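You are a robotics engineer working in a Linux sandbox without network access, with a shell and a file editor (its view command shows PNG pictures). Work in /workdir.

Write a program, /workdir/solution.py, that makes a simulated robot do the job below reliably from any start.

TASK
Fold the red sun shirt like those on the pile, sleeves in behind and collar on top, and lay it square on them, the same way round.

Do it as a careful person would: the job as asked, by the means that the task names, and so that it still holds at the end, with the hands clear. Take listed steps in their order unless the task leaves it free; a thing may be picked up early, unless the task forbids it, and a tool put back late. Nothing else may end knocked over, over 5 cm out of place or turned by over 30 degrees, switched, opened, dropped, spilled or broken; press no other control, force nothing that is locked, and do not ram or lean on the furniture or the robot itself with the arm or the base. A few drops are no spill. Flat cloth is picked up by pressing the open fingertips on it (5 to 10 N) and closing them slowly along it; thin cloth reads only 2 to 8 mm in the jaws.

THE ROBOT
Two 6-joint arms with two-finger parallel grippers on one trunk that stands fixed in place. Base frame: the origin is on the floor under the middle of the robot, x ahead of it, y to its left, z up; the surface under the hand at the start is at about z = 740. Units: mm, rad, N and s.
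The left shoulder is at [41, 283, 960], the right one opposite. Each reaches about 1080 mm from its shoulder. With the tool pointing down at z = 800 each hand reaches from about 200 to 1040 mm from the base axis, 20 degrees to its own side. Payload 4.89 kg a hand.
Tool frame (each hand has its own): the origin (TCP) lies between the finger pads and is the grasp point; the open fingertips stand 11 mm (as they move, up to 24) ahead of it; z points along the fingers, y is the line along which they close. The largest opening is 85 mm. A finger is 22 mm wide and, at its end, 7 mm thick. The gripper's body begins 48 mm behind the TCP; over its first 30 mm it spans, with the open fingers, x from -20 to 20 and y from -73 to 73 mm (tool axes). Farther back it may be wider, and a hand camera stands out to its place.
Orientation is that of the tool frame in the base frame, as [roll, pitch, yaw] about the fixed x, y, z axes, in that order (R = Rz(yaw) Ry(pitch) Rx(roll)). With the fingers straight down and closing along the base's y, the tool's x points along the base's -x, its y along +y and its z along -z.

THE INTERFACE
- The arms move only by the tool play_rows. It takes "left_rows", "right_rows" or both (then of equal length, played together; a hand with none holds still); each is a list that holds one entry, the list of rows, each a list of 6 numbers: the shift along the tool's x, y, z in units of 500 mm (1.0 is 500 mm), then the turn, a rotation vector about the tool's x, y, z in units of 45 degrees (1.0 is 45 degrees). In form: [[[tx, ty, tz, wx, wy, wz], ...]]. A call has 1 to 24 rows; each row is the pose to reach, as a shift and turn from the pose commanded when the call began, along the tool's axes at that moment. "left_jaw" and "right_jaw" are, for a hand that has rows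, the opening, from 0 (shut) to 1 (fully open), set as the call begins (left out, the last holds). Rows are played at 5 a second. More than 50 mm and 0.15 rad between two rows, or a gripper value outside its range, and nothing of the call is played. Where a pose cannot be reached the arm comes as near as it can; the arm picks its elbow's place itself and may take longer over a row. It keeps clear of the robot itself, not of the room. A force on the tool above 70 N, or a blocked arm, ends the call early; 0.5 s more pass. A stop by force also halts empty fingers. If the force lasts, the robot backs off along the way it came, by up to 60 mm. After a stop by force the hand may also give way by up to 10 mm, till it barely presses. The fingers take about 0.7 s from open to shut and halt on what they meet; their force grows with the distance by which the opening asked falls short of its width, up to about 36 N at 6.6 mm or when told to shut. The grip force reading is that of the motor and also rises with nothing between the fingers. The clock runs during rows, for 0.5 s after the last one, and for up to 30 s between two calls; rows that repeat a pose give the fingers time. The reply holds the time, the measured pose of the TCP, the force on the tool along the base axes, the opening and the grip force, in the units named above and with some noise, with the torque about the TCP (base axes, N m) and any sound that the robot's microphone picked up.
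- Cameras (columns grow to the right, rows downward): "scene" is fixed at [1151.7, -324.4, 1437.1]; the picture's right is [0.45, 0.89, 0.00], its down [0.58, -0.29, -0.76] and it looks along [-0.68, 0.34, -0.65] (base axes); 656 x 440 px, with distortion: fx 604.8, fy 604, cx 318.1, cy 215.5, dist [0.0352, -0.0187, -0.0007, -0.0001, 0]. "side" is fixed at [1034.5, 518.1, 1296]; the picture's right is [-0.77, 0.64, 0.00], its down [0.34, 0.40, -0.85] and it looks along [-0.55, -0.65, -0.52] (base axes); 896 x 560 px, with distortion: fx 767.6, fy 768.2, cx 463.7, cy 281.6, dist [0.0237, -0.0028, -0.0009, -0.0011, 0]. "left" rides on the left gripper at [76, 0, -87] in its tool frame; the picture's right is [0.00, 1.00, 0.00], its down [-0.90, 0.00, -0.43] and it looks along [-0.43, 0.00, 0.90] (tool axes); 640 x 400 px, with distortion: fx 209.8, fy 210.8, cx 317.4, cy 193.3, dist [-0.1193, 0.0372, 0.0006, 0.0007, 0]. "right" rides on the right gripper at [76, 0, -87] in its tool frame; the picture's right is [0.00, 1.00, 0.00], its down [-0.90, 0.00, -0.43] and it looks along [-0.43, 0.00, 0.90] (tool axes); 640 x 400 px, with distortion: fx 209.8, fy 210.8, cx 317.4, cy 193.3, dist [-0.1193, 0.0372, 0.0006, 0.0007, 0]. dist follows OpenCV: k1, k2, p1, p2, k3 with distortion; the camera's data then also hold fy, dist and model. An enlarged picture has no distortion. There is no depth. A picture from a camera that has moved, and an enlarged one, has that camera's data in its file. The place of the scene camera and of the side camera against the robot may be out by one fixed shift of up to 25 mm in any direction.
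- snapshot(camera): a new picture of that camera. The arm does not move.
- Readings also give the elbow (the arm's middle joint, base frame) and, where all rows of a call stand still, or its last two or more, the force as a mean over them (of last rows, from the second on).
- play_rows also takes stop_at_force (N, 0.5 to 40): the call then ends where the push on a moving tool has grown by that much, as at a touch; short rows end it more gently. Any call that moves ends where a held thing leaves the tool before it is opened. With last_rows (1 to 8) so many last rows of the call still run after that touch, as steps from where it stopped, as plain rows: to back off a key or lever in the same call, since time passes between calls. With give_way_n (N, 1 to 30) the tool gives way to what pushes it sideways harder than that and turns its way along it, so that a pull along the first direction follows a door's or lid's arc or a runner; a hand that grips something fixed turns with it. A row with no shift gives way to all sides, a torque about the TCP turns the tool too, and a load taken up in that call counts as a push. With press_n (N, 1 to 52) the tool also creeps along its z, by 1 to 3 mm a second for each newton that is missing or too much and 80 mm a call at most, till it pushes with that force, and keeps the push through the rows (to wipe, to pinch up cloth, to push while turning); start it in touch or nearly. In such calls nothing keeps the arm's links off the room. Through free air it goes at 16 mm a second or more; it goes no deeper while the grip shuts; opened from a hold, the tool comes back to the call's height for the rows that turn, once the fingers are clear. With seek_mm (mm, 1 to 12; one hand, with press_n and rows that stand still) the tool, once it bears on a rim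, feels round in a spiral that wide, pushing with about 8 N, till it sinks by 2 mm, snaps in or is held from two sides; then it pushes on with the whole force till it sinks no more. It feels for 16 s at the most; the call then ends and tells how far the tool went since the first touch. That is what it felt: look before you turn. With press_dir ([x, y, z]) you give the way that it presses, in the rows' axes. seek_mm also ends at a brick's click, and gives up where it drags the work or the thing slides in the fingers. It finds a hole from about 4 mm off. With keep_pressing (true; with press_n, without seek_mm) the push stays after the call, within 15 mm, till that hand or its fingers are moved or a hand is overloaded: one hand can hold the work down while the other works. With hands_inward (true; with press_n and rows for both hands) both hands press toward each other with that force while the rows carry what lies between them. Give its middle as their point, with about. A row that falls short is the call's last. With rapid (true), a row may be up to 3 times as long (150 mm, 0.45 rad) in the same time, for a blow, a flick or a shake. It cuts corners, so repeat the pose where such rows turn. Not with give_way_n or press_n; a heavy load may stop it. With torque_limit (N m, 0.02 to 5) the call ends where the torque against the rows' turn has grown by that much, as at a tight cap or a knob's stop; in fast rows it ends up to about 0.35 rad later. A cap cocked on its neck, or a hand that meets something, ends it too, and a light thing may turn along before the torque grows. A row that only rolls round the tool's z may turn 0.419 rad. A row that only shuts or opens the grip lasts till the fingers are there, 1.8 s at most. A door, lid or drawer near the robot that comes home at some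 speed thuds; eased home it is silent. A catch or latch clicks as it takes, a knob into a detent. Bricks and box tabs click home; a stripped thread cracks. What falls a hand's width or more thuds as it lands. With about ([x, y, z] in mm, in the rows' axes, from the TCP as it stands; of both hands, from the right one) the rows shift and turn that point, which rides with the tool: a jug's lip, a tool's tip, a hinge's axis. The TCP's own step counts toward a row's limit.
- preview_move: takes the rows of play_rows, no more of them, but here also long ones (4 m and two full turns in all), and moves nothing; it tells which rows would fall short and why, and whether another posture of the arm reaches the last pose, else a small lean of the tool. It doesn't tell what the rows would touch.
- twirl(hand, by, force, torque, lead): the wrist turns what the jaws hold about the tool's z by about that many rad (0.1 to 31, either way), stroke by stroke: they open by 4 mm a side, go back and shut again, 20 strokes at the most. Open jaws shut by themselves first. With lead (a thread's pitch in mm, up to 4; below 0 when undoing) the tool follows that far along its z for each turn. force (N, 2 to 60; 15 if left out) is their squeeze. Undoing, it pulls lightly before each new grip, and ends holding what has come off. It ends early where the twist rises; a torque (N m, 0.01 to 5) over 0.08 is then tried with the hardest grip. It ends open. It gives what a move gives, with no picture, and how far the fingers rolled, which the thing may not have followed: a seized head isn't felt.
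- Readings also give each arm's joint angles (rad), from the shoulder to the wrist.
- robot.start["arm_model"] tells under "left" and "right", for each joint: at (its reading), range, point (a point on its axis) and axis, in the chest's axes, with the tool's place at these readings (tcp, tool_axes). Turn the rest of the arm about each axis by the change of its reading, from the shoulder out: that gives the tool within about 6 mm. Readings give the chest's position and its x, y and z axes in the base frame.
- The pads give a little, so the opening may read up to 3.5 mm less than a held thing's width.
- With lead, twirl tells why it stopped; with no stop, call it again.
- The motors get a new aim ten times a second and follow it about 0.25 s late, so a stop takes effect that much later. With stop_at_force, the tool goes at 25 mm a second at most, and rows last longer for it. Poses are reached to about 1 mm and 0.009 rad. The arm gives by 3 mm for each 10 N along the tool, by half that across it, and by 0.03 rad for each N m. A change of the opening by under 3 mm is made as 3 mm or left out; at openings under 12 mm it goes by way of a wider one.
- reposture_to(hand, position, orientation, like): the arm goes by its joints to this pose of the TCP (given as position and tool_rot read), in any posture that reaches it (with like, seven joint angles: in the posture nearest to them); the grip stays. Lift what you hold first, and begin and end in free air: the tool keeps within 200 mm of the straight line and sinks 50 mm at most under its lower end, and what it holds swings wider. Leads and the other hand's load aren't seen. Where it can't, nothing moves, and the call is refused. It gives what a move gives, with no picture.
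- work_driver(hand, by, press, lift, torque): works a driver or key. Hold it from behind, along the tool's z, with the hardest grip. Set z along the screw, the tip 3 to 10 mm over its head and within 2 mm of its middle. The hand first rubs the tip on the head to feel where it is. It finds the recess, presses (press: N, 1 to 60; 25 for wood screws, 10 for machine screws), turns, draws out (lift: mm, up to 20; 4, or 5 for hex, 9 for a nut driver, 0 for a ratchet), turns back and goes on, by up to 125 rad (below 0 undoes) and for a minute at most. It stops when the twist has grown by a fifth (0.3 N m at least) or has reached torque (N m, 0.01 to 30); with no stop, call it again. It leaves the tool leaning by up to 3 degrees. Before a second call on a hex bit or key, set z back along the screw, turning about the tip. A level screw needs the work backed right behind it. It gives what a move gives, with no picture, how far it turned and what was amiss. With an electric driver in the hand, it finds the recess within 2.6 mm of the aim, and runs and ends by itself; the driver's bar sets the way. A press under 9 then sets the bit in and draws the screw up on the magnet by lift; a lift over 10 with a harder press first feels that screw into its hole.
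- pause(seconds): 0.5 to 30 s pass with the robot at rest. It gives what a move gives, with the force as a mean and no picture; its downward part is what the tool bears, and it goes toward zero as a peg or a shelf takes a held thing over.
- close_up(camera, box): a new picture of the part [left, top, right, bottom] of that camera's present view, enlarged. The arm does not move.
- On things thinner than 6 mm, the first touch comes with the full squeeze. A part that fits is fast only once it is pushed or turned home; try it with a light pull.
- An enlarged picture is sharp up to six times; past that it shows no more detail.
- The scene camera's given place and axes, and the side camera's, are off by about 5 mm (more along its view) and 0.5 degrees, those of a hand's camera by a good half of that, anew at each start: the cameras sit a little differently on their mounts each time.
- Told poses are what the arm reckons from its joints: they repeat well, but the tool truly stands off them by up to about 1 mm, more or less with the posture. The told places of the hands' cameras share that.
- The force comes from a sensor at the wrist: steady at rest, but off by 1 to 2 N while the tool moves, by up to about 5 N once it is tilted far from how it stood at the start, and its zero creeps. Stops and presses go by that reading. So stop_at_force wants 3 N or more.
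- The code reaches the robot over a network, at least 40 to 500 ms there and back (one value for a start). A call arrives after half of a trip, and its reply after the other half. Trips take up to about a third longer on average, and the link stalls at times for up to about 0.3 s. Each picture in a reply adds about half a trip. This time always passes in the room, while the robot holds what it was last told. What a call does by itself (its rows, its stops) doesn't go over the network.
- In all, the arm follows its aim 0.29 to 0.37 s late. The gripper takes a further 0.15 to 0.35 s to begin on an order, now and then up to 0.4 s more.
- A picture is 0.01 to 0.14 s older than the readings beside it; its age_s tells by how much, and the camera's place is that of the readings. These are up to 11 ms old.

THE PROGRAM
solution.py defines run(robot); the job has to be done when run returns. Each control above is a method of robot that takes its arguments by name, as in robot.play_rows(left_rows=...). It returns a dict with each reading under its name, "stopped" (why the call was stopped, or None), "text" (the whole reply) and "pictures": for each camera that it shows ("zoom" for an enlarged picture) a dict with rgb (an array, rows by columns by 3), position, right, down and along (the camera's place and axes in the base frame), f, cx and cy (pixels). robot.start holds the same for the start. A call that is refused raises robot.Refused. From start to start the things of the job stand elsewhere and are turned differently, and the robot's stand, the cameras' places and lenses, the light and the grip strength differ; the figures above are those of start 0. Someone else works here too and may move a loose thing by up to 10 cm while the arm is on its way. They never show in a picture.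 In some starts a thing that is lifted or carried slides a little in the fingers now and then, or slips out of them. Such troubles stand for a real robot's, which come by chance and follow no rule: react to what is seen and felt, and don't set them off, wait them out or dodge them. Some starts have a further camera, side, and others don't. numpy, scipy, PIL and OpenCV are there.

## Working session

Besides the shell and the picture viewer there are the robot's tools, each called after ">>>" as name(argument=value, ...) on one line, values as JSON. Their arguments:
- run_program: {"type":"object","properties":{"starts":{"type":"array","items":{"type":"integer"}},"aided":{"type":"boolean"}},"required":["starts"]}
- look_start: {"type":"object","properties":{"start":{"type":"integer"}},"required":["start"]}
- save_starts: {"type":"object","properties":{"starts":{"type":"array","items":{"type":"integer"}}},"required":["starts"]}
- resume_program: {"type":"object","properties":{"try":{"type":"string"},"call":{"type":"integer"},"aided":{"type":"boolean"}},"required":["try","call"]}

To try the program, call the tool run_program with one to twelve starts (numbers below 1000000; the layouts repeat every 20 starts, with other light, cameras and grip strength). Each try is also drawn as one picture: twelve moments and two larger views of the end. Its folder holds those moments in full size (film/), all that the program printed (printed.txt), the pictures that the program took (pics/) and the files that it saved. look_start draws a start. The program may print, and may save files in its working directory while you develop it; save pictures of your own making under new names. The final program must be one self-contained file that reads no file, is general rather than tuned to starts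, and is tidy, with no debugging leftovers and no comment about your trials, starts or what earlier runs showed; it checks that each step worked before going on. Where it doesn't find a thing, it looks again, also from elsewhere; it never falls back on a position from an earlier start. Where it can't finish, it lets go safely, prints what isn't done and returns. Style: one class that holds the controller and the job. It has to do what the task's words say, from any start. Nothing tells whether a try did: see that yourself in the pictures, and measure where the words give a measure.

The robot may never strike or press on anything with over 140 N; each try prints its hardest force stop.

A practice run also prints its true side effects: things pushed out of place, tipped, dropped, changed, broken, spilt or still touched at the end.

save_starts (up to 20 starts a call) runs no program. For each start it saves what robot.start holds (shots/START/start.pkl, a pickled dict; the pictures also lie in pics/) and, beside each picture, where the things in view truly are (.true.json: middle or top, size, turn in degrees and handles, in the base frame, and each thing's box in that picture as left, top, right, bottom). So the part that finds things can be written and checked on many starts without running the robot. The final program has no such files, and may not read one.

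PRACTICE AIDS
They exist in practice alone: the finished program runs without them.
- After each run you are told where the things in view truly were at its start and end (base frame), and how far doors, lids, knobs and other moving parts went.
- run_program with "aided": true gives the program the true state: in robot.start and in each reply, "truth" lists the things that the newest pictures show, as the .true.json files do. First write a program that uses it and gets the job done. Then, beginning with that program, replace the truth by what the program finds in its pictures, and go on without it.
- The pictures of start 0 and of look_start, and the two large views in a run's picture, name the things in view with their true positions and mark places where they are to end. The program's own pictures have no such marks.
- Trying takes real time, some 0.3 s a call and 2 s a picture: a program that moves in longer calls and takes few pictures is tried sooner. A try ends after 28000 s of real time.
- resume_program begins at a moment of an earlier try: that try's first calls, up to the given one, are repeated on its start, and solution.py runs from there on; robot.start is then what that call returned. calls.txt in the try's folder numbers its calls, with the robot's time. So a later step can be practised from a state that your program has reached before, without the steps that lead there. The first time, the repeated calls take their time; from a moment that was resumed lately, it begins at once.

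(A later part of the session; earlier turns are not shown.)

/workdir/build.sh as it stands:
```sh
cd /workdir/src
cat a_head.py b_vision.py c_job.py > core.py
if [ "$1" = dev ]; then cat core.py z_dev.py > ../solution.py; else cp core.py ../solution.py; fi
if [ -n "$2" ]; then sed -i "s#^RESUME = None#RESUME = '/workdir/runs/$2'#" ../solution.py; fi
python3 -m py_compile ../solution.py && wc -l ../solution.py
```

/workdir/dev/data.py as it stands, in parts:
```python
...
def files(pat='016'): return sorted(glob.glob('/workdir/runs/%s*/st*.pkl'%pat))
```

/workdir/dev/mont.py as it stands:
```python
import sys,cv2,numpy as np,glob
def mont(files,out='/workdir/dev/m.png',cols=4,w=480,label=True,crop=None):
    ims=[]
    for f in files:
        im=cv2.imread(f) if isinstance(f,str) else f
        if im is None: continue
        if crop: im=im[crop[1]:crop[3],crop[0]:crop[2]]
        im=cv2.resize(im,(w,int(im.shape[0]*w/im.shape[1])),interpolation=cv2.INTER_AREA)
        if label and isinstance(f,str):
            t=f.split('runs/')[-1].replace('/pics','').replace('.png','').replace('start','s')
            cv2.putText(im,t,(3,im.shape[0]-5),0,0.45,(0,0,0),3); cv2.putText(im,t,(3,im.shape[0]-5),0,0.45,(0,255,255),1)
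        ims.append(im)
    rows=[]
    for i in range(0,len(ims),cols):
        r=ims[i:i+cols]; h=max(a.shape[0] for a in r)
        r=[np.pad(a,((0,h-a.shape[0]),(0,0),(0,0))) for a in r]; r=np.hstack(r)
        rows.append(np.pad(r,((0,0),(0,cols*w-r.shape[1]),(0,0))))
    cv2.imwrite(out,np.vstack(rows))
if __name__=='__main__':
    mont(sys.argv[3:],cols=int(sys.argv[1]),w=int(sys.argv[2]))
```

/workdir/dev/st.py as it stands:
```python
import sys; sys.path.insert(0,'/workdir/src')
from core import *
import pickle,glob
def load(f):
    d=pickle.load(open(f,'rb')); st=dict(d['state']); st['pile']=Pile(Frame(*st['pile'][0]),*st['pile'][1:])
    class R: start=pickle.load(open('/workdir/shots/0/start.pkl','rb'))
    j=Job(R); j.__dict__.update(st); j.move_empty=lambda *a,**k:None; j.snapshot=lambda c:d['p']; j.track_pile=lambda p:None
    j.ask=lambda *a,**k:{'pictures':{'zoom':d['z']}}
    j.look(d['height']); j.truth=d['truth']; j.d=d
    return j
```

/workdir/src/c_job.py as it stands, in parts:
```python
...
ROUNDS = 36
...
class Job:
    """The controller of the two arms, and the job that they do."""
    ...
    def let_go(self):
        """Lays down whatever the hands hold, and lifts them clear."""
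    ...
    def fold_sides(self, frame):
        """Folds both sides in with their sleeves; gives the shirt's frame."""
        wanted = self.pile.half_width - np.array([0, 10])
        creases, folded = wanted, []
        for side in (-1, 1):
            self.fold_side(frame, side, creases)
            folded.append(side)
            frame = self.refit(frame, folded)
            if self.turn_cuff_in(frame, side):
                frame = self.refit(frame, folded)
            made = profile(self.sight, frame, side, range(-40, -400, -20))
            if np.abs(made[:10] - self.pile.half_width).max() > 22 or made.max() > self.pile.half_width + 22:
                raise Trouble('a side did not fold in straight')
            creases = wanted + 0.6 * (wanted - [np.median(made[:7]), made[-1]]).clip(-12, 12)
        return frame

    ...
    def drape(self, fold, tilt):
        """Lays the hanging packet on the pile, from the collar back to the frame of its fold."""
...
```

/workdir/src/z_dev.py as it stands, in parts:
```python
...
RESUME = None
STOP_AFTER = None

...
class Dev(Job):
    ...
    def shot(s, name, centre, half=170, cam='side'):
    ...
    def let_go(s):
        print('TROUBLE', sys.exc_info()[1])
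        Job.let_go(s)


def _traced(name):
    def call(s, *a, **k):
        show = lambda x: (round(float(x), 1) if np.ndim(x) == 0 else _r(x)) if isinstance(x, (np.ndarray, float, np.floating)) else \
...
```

View /workdir/dev/m.png

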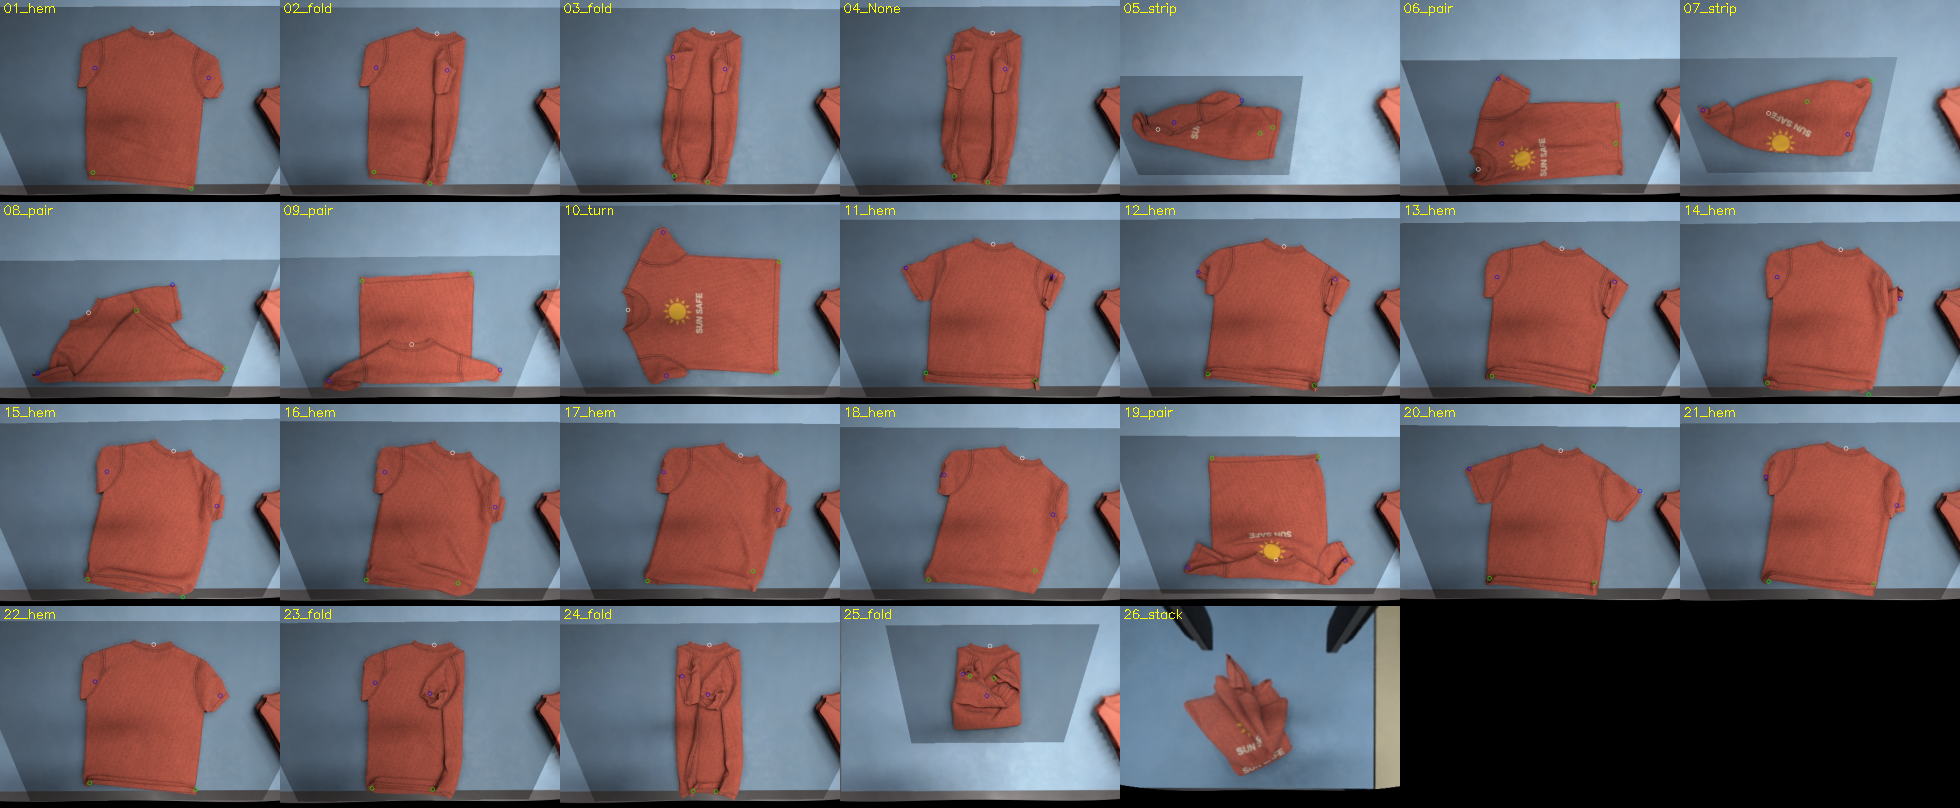

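```bash
cd /workdir; tail -28 runs/027_start8/log.txt | cut -c1-170; python3 dev/crop.py -450 25 -170 170 0.8 4 027_start8:22-,23,24,25; cp dev/m.png dev/m1.png; ls runs/027_start8/*.png | tail -3;  python3 -c "
import cv2,numpy as np
a=cv2.imread('dev/m1.png');b=cv2.imread('runs/027_start8/s01_end.png');b=cv2.resize(b,(int(b.shape[1]*a.shape[0]/b.shape[0]*.8),int(a.shape[0]*.8)))
cv2.imwrite('dev/m.png',np.hstack([a,np.pad(b,((0,a.shape[0]-b.shape[0]),(0,0),(0,0)))]))"
```

```text
    play 317 12  t 1009.4 L [649, 207, 95] yaw-79 lean10 e1 w25.5 R [649, 95, 95] yaw81 lean5 e1 w25.5  real 2
    play 318 2  t 1010.8 L [649, 207, 39] yaw-79 lean10 e1 w25.5 R [649, 95, 39] yaw81 lean5 e2 w25.5  real 1
    play 319 3 {'stop_at_force': 4} t 1013.4 L [650, 207, 10] yaw-79 lean10 e14 w25.5  real 8
    play 320 2 {'press_n': 6} t 1019.6 L [650, 207, 10] yaw-79 lean10 e0 w6.5  real 38
    play 321 3 {'stop_at_force': 4} t 1022.4 R [648, 95, 6] yaw81 lean5 e10 w25.5  real 17
    play 322 2 {'press_n': 6} t 1028.7 R [648, 94, 7] yaw81 lean5 e1 w3.0  real 41
    play 323 19  t 1033.7 L [952, 213, 32] yaw-79 lean5 e3 w2.7 R [953, 96, 29] yaw81 lean35 e2 w2.3  real 30
    play 324 2  t 1035.7 L [952, 213, 32] yaw-79 lean5 e0 w36.1 R [953, 96, 29] yaw81 lean35 e0 w36.1  real 13
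    play 325 2  t 1037.2 L [952, 213, 101] yaw-79 lean10 e1 w36.1 R [953, 96, 101] yaw81 lean35 e1 w36.1  real 7
    play 326 12  t 1040.8 L [797, 198, 428] yaw-0 lean8 e4 w85.1 R [757, -328, 251] yaw0 lean0 e4 w85.1  real 3
LOOK 25 call 328 t 1040.8 fold
  truth [[944, 142], [950, 208], [955, 228], [896, 161]] [1034, 152, 742] 0.29
  < fold_hem [[800, 163], -2.5]
  > stack [[[800, 163], -2.5]]
    play 329 12  t 1045.8 L [699, 419, 360] yaw0 lean0 e1 w85.1 R [817, 161, 93] yaw88 lean20 e4 w42.6  real 2
    play 330 2  t 1047.2 R [814, 163, 40] yaw88 lean20 e1 w42.6  real 1
    play 331 3 {'stop_at_force': 4} t 1049.8 R [815, 163, 8] yaw88 lean20 e12 w42.9  real 7
    play 332 2 {'press_n': 6} t 1053.5 R [815, 163, 5] yaw88 lean20 e3 w4.2  real 17
    play 333 13  t 1057.1 R [878, 160, 297] yaw88 lean40 e4 w4.2  real 20
    play 334 21  t 1062.4 R [916, -200, 292] yaw-62 lean35 e3 w3.4  real 25
    play 335 21  t 1067.6 R [732, -299, 57] yaw-62 lean55 e1 w3.4  real 32
    play 336 2  t 1069.6 R [732, -299, 57] yaw-62 lean55 e1 w36.1  real 12
    play 337 10  t 1072.7 R [671, -331, 173] yaw-62 lean30 e1 w35.7  real 12
    play 338 10  t 1075.8 R [823, -328, 270] yaw-0 lean4 e1 w85.1  real 2
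STACK None
    play 340 2  t 1077.8 L [699, 419, 360] yaw0 lean0 e1 w85.1 R [760, -330, 250] yaw0 lean0 e1 w85.1  real 2
TRUTH {'name': 'red sun shirt', 'centre': [828.0, -242.0, 797.0], 'corners': [[858.0, -101.0, 793.0], [699.0, -274.0, 804.0], [868.0, -367.0, 787.0], [976.0, -215.0, 807.
END t 1077.8 size (np.float64(239.70912046887992), np.float64(194.29144728635495), np.float64(-3.700884476849467)) edges 628.25 578.25
runs/027_start8/26_stack.png
runs/027_start8/film.png
runs/027_start8/s01_end.png
```

View /workdir/dev/m.png

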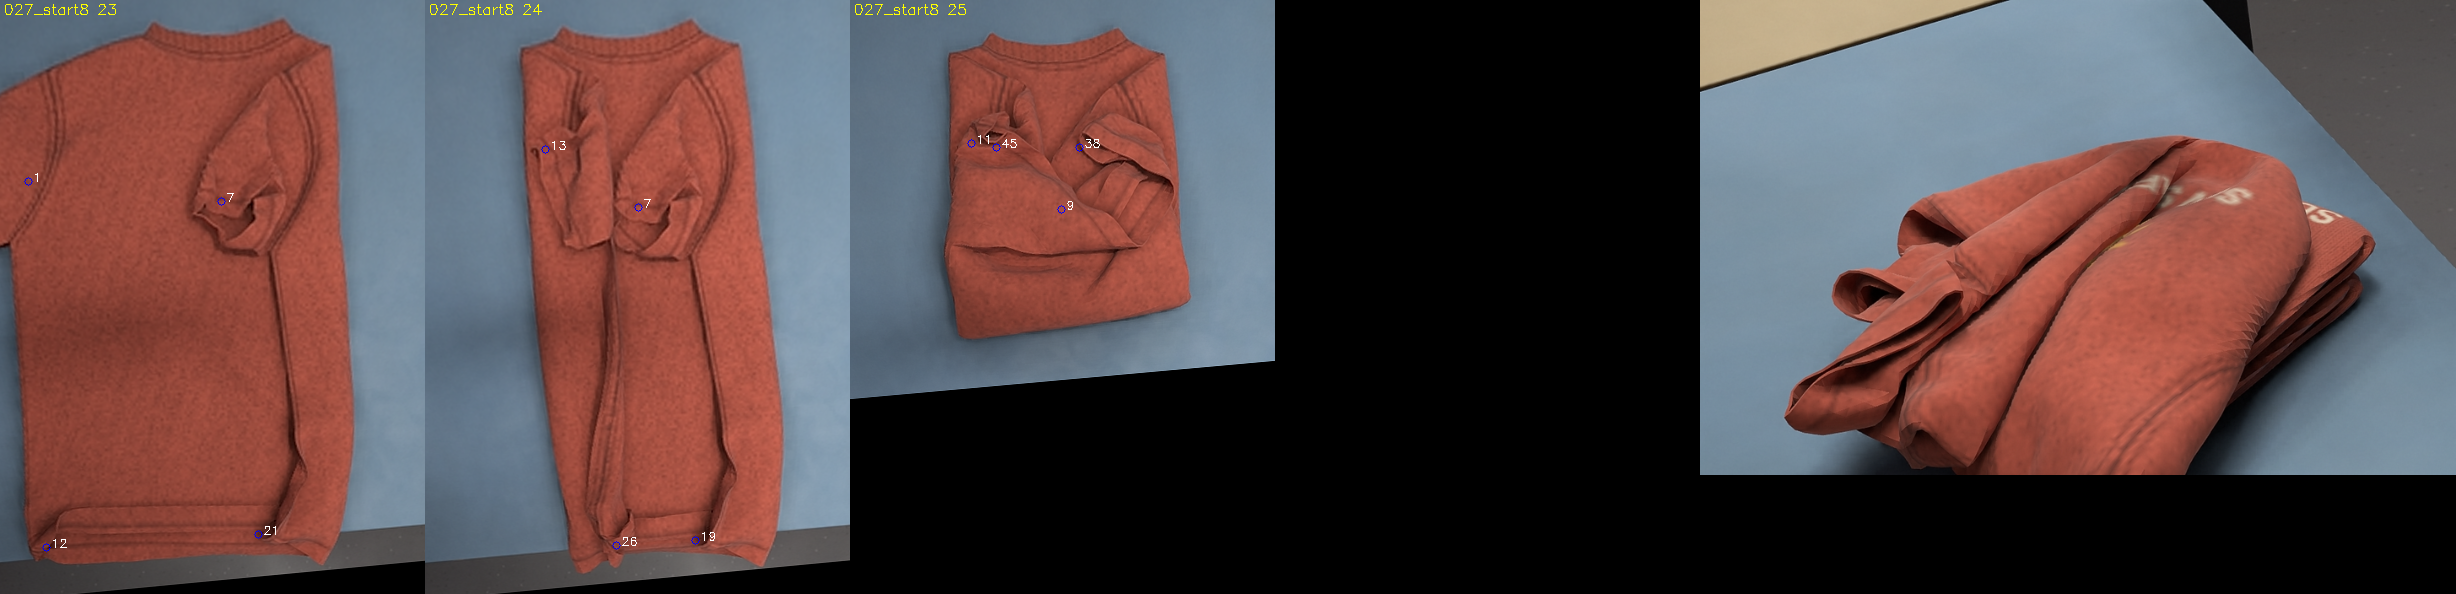

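```bash
cd /workdir
for k in 0 1 4 6 8 9 12 14 16 19; do echo -n "$k: "; grep -A8 "> stack" runs/022_start$k/log.txt | grep -E "play" | tail -6 | sed -e 's/.* R \[[0-9-]*, [0-9-]*, \([0-9]*\)\].* w\([0-9.]*\).*/h\1 w\2/' | tr '\n' ';'; echo; done; python3 dev/crop.py -270 25 -130 130 0.8 5 022_start0:7-,9,10 022_start1:7-,9,10 022_start4:7-,9,10 022_start8:6-,8,9 022_start16:7-,9,10
```

```text
0: h8 w42.5;h12 w6.2;h295 w5.9;h288 w5.5;h57 w5.5;h57 w36.3;
1: h8 w42.8;h12 w8.5;h297 w7.6;h291 w7.2;h56 w7.2;h56 w36.4;
4: h8 w42.4;h6 w6.3;h295 w4.8;h294 w4.4;h290 w4.4;h56 w4.4;
6: h8 w42.5;h9 w6.7;h296 w6.5;h293 w5.5;h56 w5.5;h56 w35.5;
8: h10 w42.6;h8 w4.6;h295 w4.2;h290 w4.2;h56 w4.2;h57 w36.5;
9: h8 w42.0;h11 w6.8;h296 w6.0;h293 w5.6;h290 w5.6;h57 w5.6;
12: h10 w42.1;h11 w7.6;h296 w6.8;h294 w6.5;h290 w6.5;h57 w6.5;
14: h10 w42.4;h11 w6.4;h298 w6.0;h290 w5.2;h57 w5.2;h57 w36.0;
16: h8 w42.3;h10 w7.5;h296 w6.9;h293 w6.0;h289 w6.0;h56 w6.0;
19: h10 w41.9;h9 w5.6;h294 w5.2;h292 w4.9;h290 w4.9;h57 w4.9;
```

View /workdir/dev/m.png

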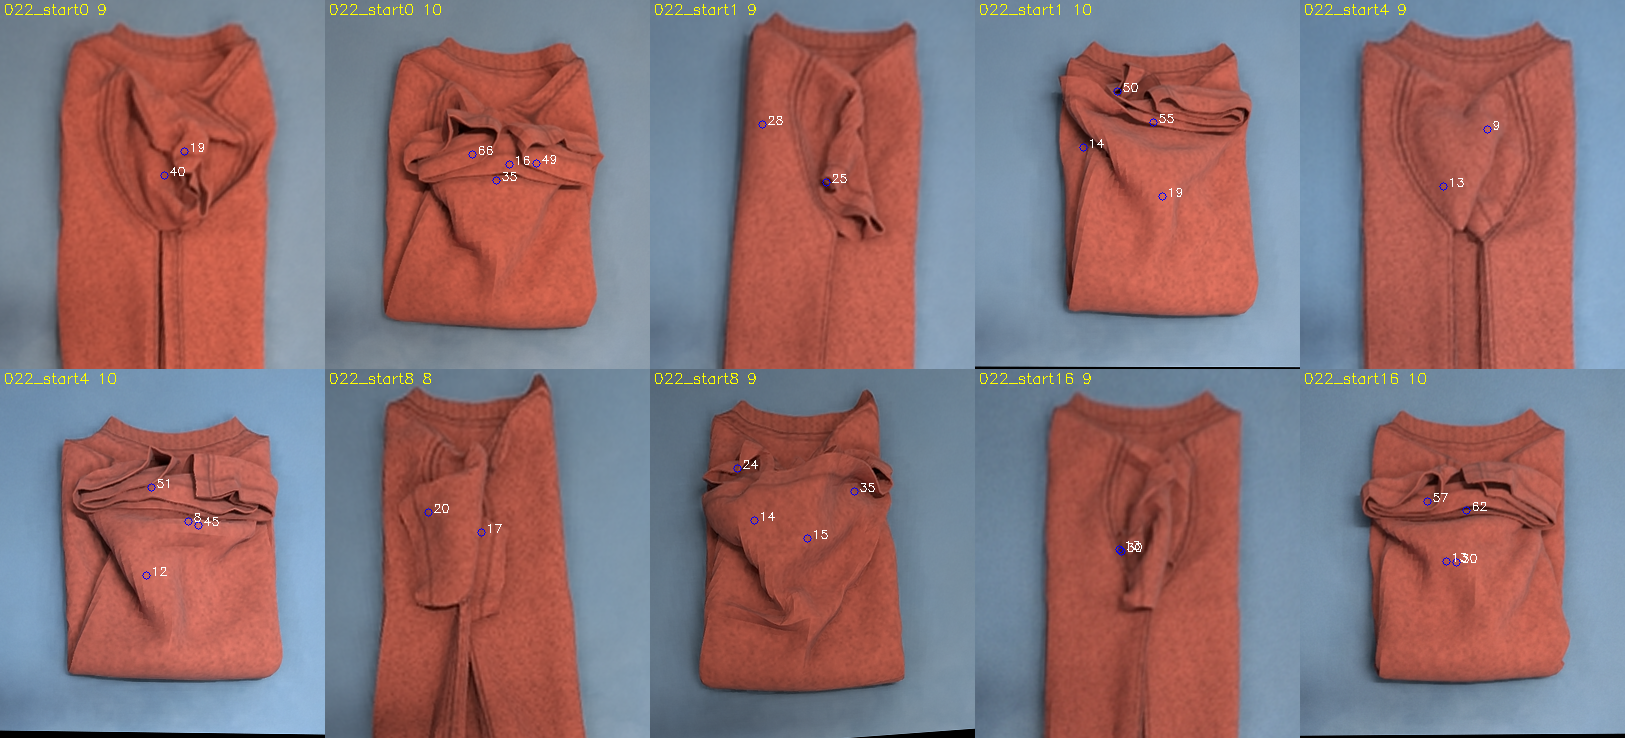

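```bash
cd /workdir; python3 - <<'EOF'
def sub(s,a,b,n=1):
    assert s.count(a)==n,(a,s.count(a)); return s.replace(a,b)
z=open('src/z_dev.py').read()
z=sub(z,"STOP_AFTER = None","TROUBLES = 0\nROUNDS = 12")
z=sub(z,'''        Job.let_go(s)
''','''        Job.let_go(s)
        s.troubles = getattr(s, 'troubles', 0) + 1
        if s.troubles > TROUBLES:
            s.rounds = ROUNDS
''')
open('src/z_dev.py','w').write(z)
c=open('src/c_job.py').read()
c=sub(c,"wanted = self.pile.half_width - np.array([0, 10])","wanted = self.pile.half_width - np.array([4, 12])")
open('src/c_job.py','w').write(c)
EOF
cat > dev/exp_e.py <<'EOF'

Dev.turn_cuff_in = lambda *a: False
def _drape(s, fold, tilt):
    s.shot('hang', s.pose['right'][0] - [0, 0, 110], 150, 'scene')
    s.shot('hang', s.pose['right'][0] - [0, 0, 110], 150, 'side')
    Job.drape(s, fold, tilt)
Dev.drape = _drape
EOF
bash build.sh dev 022_start8/st06.pkl; cat dev/exp_e.py >> solution.py
cat > dev/cat.py <<'EOF'
import sys,cv2,numpy as np
# cat.py height files... : side by side
H=int(sys.argv[1]); ims=[cv2.imread(f) for f in sys.argv[2:]]
ims=[cv2.resize(i,(int(i.shape[1]*H/i.shape[0]),H),interpolation=cv2.INTER_AREA) for i in ims]
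rows=[[]]
for i in ims:
    if sum(j.shape[1] for j in rows[-1])+i.shape[1]>2000 and rows[-1]: rows.append([])
    rows[-1].append(i)
rows=[np.hstack(r) for r in rows]; W=max(r.shape[1] for r in rows)
cv2.imwrite('/workdir/dev/m.png',np.vstack([np.pad(r,((0,2),(0,W-r.shape[1]),(0,0))) for r in rows]))
EOF
```

```text
1185 ../solution.py
```

>>> resume_program(try="022_start8", call=73, aided=true)

```text
start 8: the program ran to its end; ended at 317 s after 61 calls; force stops 0; side effects: none; picture: runs/028_start8/film.png
truly, at the start (base frame, mm): red sun shirt middle [822.0, 9.0, 766.0], its own corners (two of the hem, then the upper outer ends) [[840.0, 1.0, 741.0], [806.0, 60.0, 741.0], [784.0, 96.0, 745.0], [888.0, -64.0, 741.0]], the middle of its top edge [822.0, 124.0, 741.0], 24% lying open; folded sun shirt middle [810.0, -255.0, 771.0], turned -63.0 degrees; folded sun shirt middle [823.0, -261.0, 750.0], turned -65.0 degrees
truly, at the end (base frame, mm): red sun shirt middle [837.0, -237.0, 795.0], its own corners (two of the hem, then the upper outer ends) [[905.0, -182.0, 789.0], [891.0, -233.0, 785.0], [961.0, -279.0, 749.0], [845.0, -134.0, 741.0]], the middle of its top edge [908.0, -201.0, 778.0], 30% lying open; folded sun shirt middle [808.0, -256.0, 771.0], turned -63.0 degrees; folded sun shirt middle [821.0, -262.0, 750.0], turned -65.0 degrees
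```

```bash
cd /workdir; R=028_start8; grep -E "LOOK|Trace|Error|TROUBLE|press_n|END|STACK|TRUTH" runs/$R/log.txt | cut -c1-260; python3 dev/crop.py -450 25 -140 140 1 2 $R:1-,3,4; cp dev/m.png dev/m1.png; python3 dev/cat.py 400 dev/m1.png runs/$R/s0*.png
```

```text
LOOK 1 call 3 t 181.3 hem / flat 0.87 [1055, 148] -5 sleeves [('0.09', [637, 43]), ('0.06', [664, 310])] hem 1.00 -186
    play 7 2 {'press_n': 6} t 192.9 L [978, -30, 8] yaw-15 lean30 e0 w3.0  real 11
    play 9 2 {'press_n': 6} t 197.6 R [652, 37, 5] yaw5 lean10 e0 w2.7  real 10
LOOK 2 call 15 t 208.5 fold
    play 19 2 {'press_n': 6} t 221.0 L [1011, 324, 7] yaw-5 lean25 e0 w1.9  real 11
    play 21 2 {'press_n': 6} t 225.6 R [665, 309, 4] yaw5 lean15 e0 w3.4  real 10
LOOK 3 call 27 t 236.6 fold
    play 31 2 {'press_n': 6} t 252.6 L [648, 239, 6] yaw-84 lean10 e1 w2.7  real 31
    play 33 2 {'press_n': 6} t 259.2 R [648, 126, 5] yaw76 lean5 e0 w3.4  real 24
LOOK 4 call 39 t 271.8 fold
    play 43 2 {'press_n': 6} t 284.4 R [834, 185, 6] yaw82 lean22 e4 w4.2  real 16
STACK ([810, -261], 12.1, np.float64(68.0))
TRUTH {'name': 'red sun shirt', 'centre': [837.0, -237.0, 795.0], 'corners': [[878.0, -109.0, 754.0], [709.0, -263.0, 796.0], [804.0, -352.0, 794.0], [959.0, -294.0, 752.0]], 'top_z': 827.0, 'own_corners': [[905.0, -182.0, 789.0], [891.0, -233.0, 785.0], [961.
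END t 315.6 size (np.float64(236.53847789934625), np.float64(204.143429523738), np.float64(-1.7589078288189626)) edges 628.25 578.25
```

View /workdir/dev/m.png

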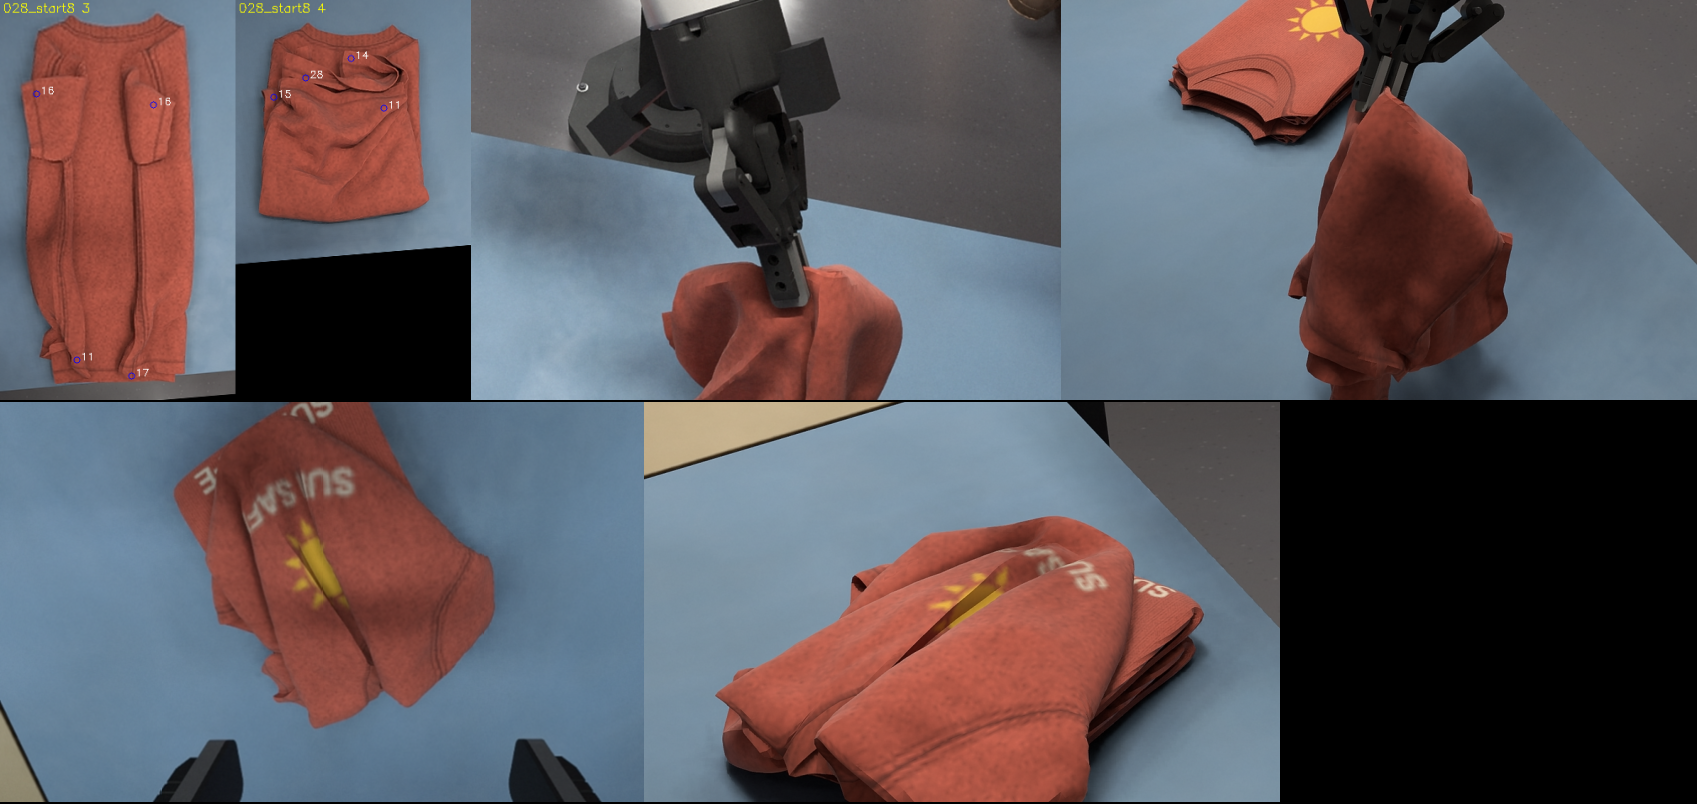

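```bash
cd /workdir; wc -l src/*.py; ls; ls dev
```

```text
   146 src/a_head.py
   268 src/b_vision.py
   641 src/c_job.py
  1055 src/core.py
   130 src/z_dev.py
  2240 total
__pycache__
build.sh
dev
pics
runs
shots
solution.py
src
src_022
start0
__pycache__
all_left.png
all_right.png
all_scene.png
all_side.png
blind.py
cal.py
cat.py
chk.py
control.py
creases.py
crop.py
data.py
devjob.py
dry.py
ends.py
exp2.py
exp_a.py
exp_b.py
exp_c.py
exp_d.py
exp_e.py
exp_transfer.py
fake.py
foldview.py
geo.py
lib.py
m.png
m1.png
mont.py
motion.py
o.png
reach.py
shape.py
sheet.py
show.sh
st.py
t1.py
t10.py
t11.py
t12.py
t13.py
t2.py
t3.py
t3b.py
t4.py
t5.py
t6.py
t7.py
t8.py
t9.py
vision.py
```

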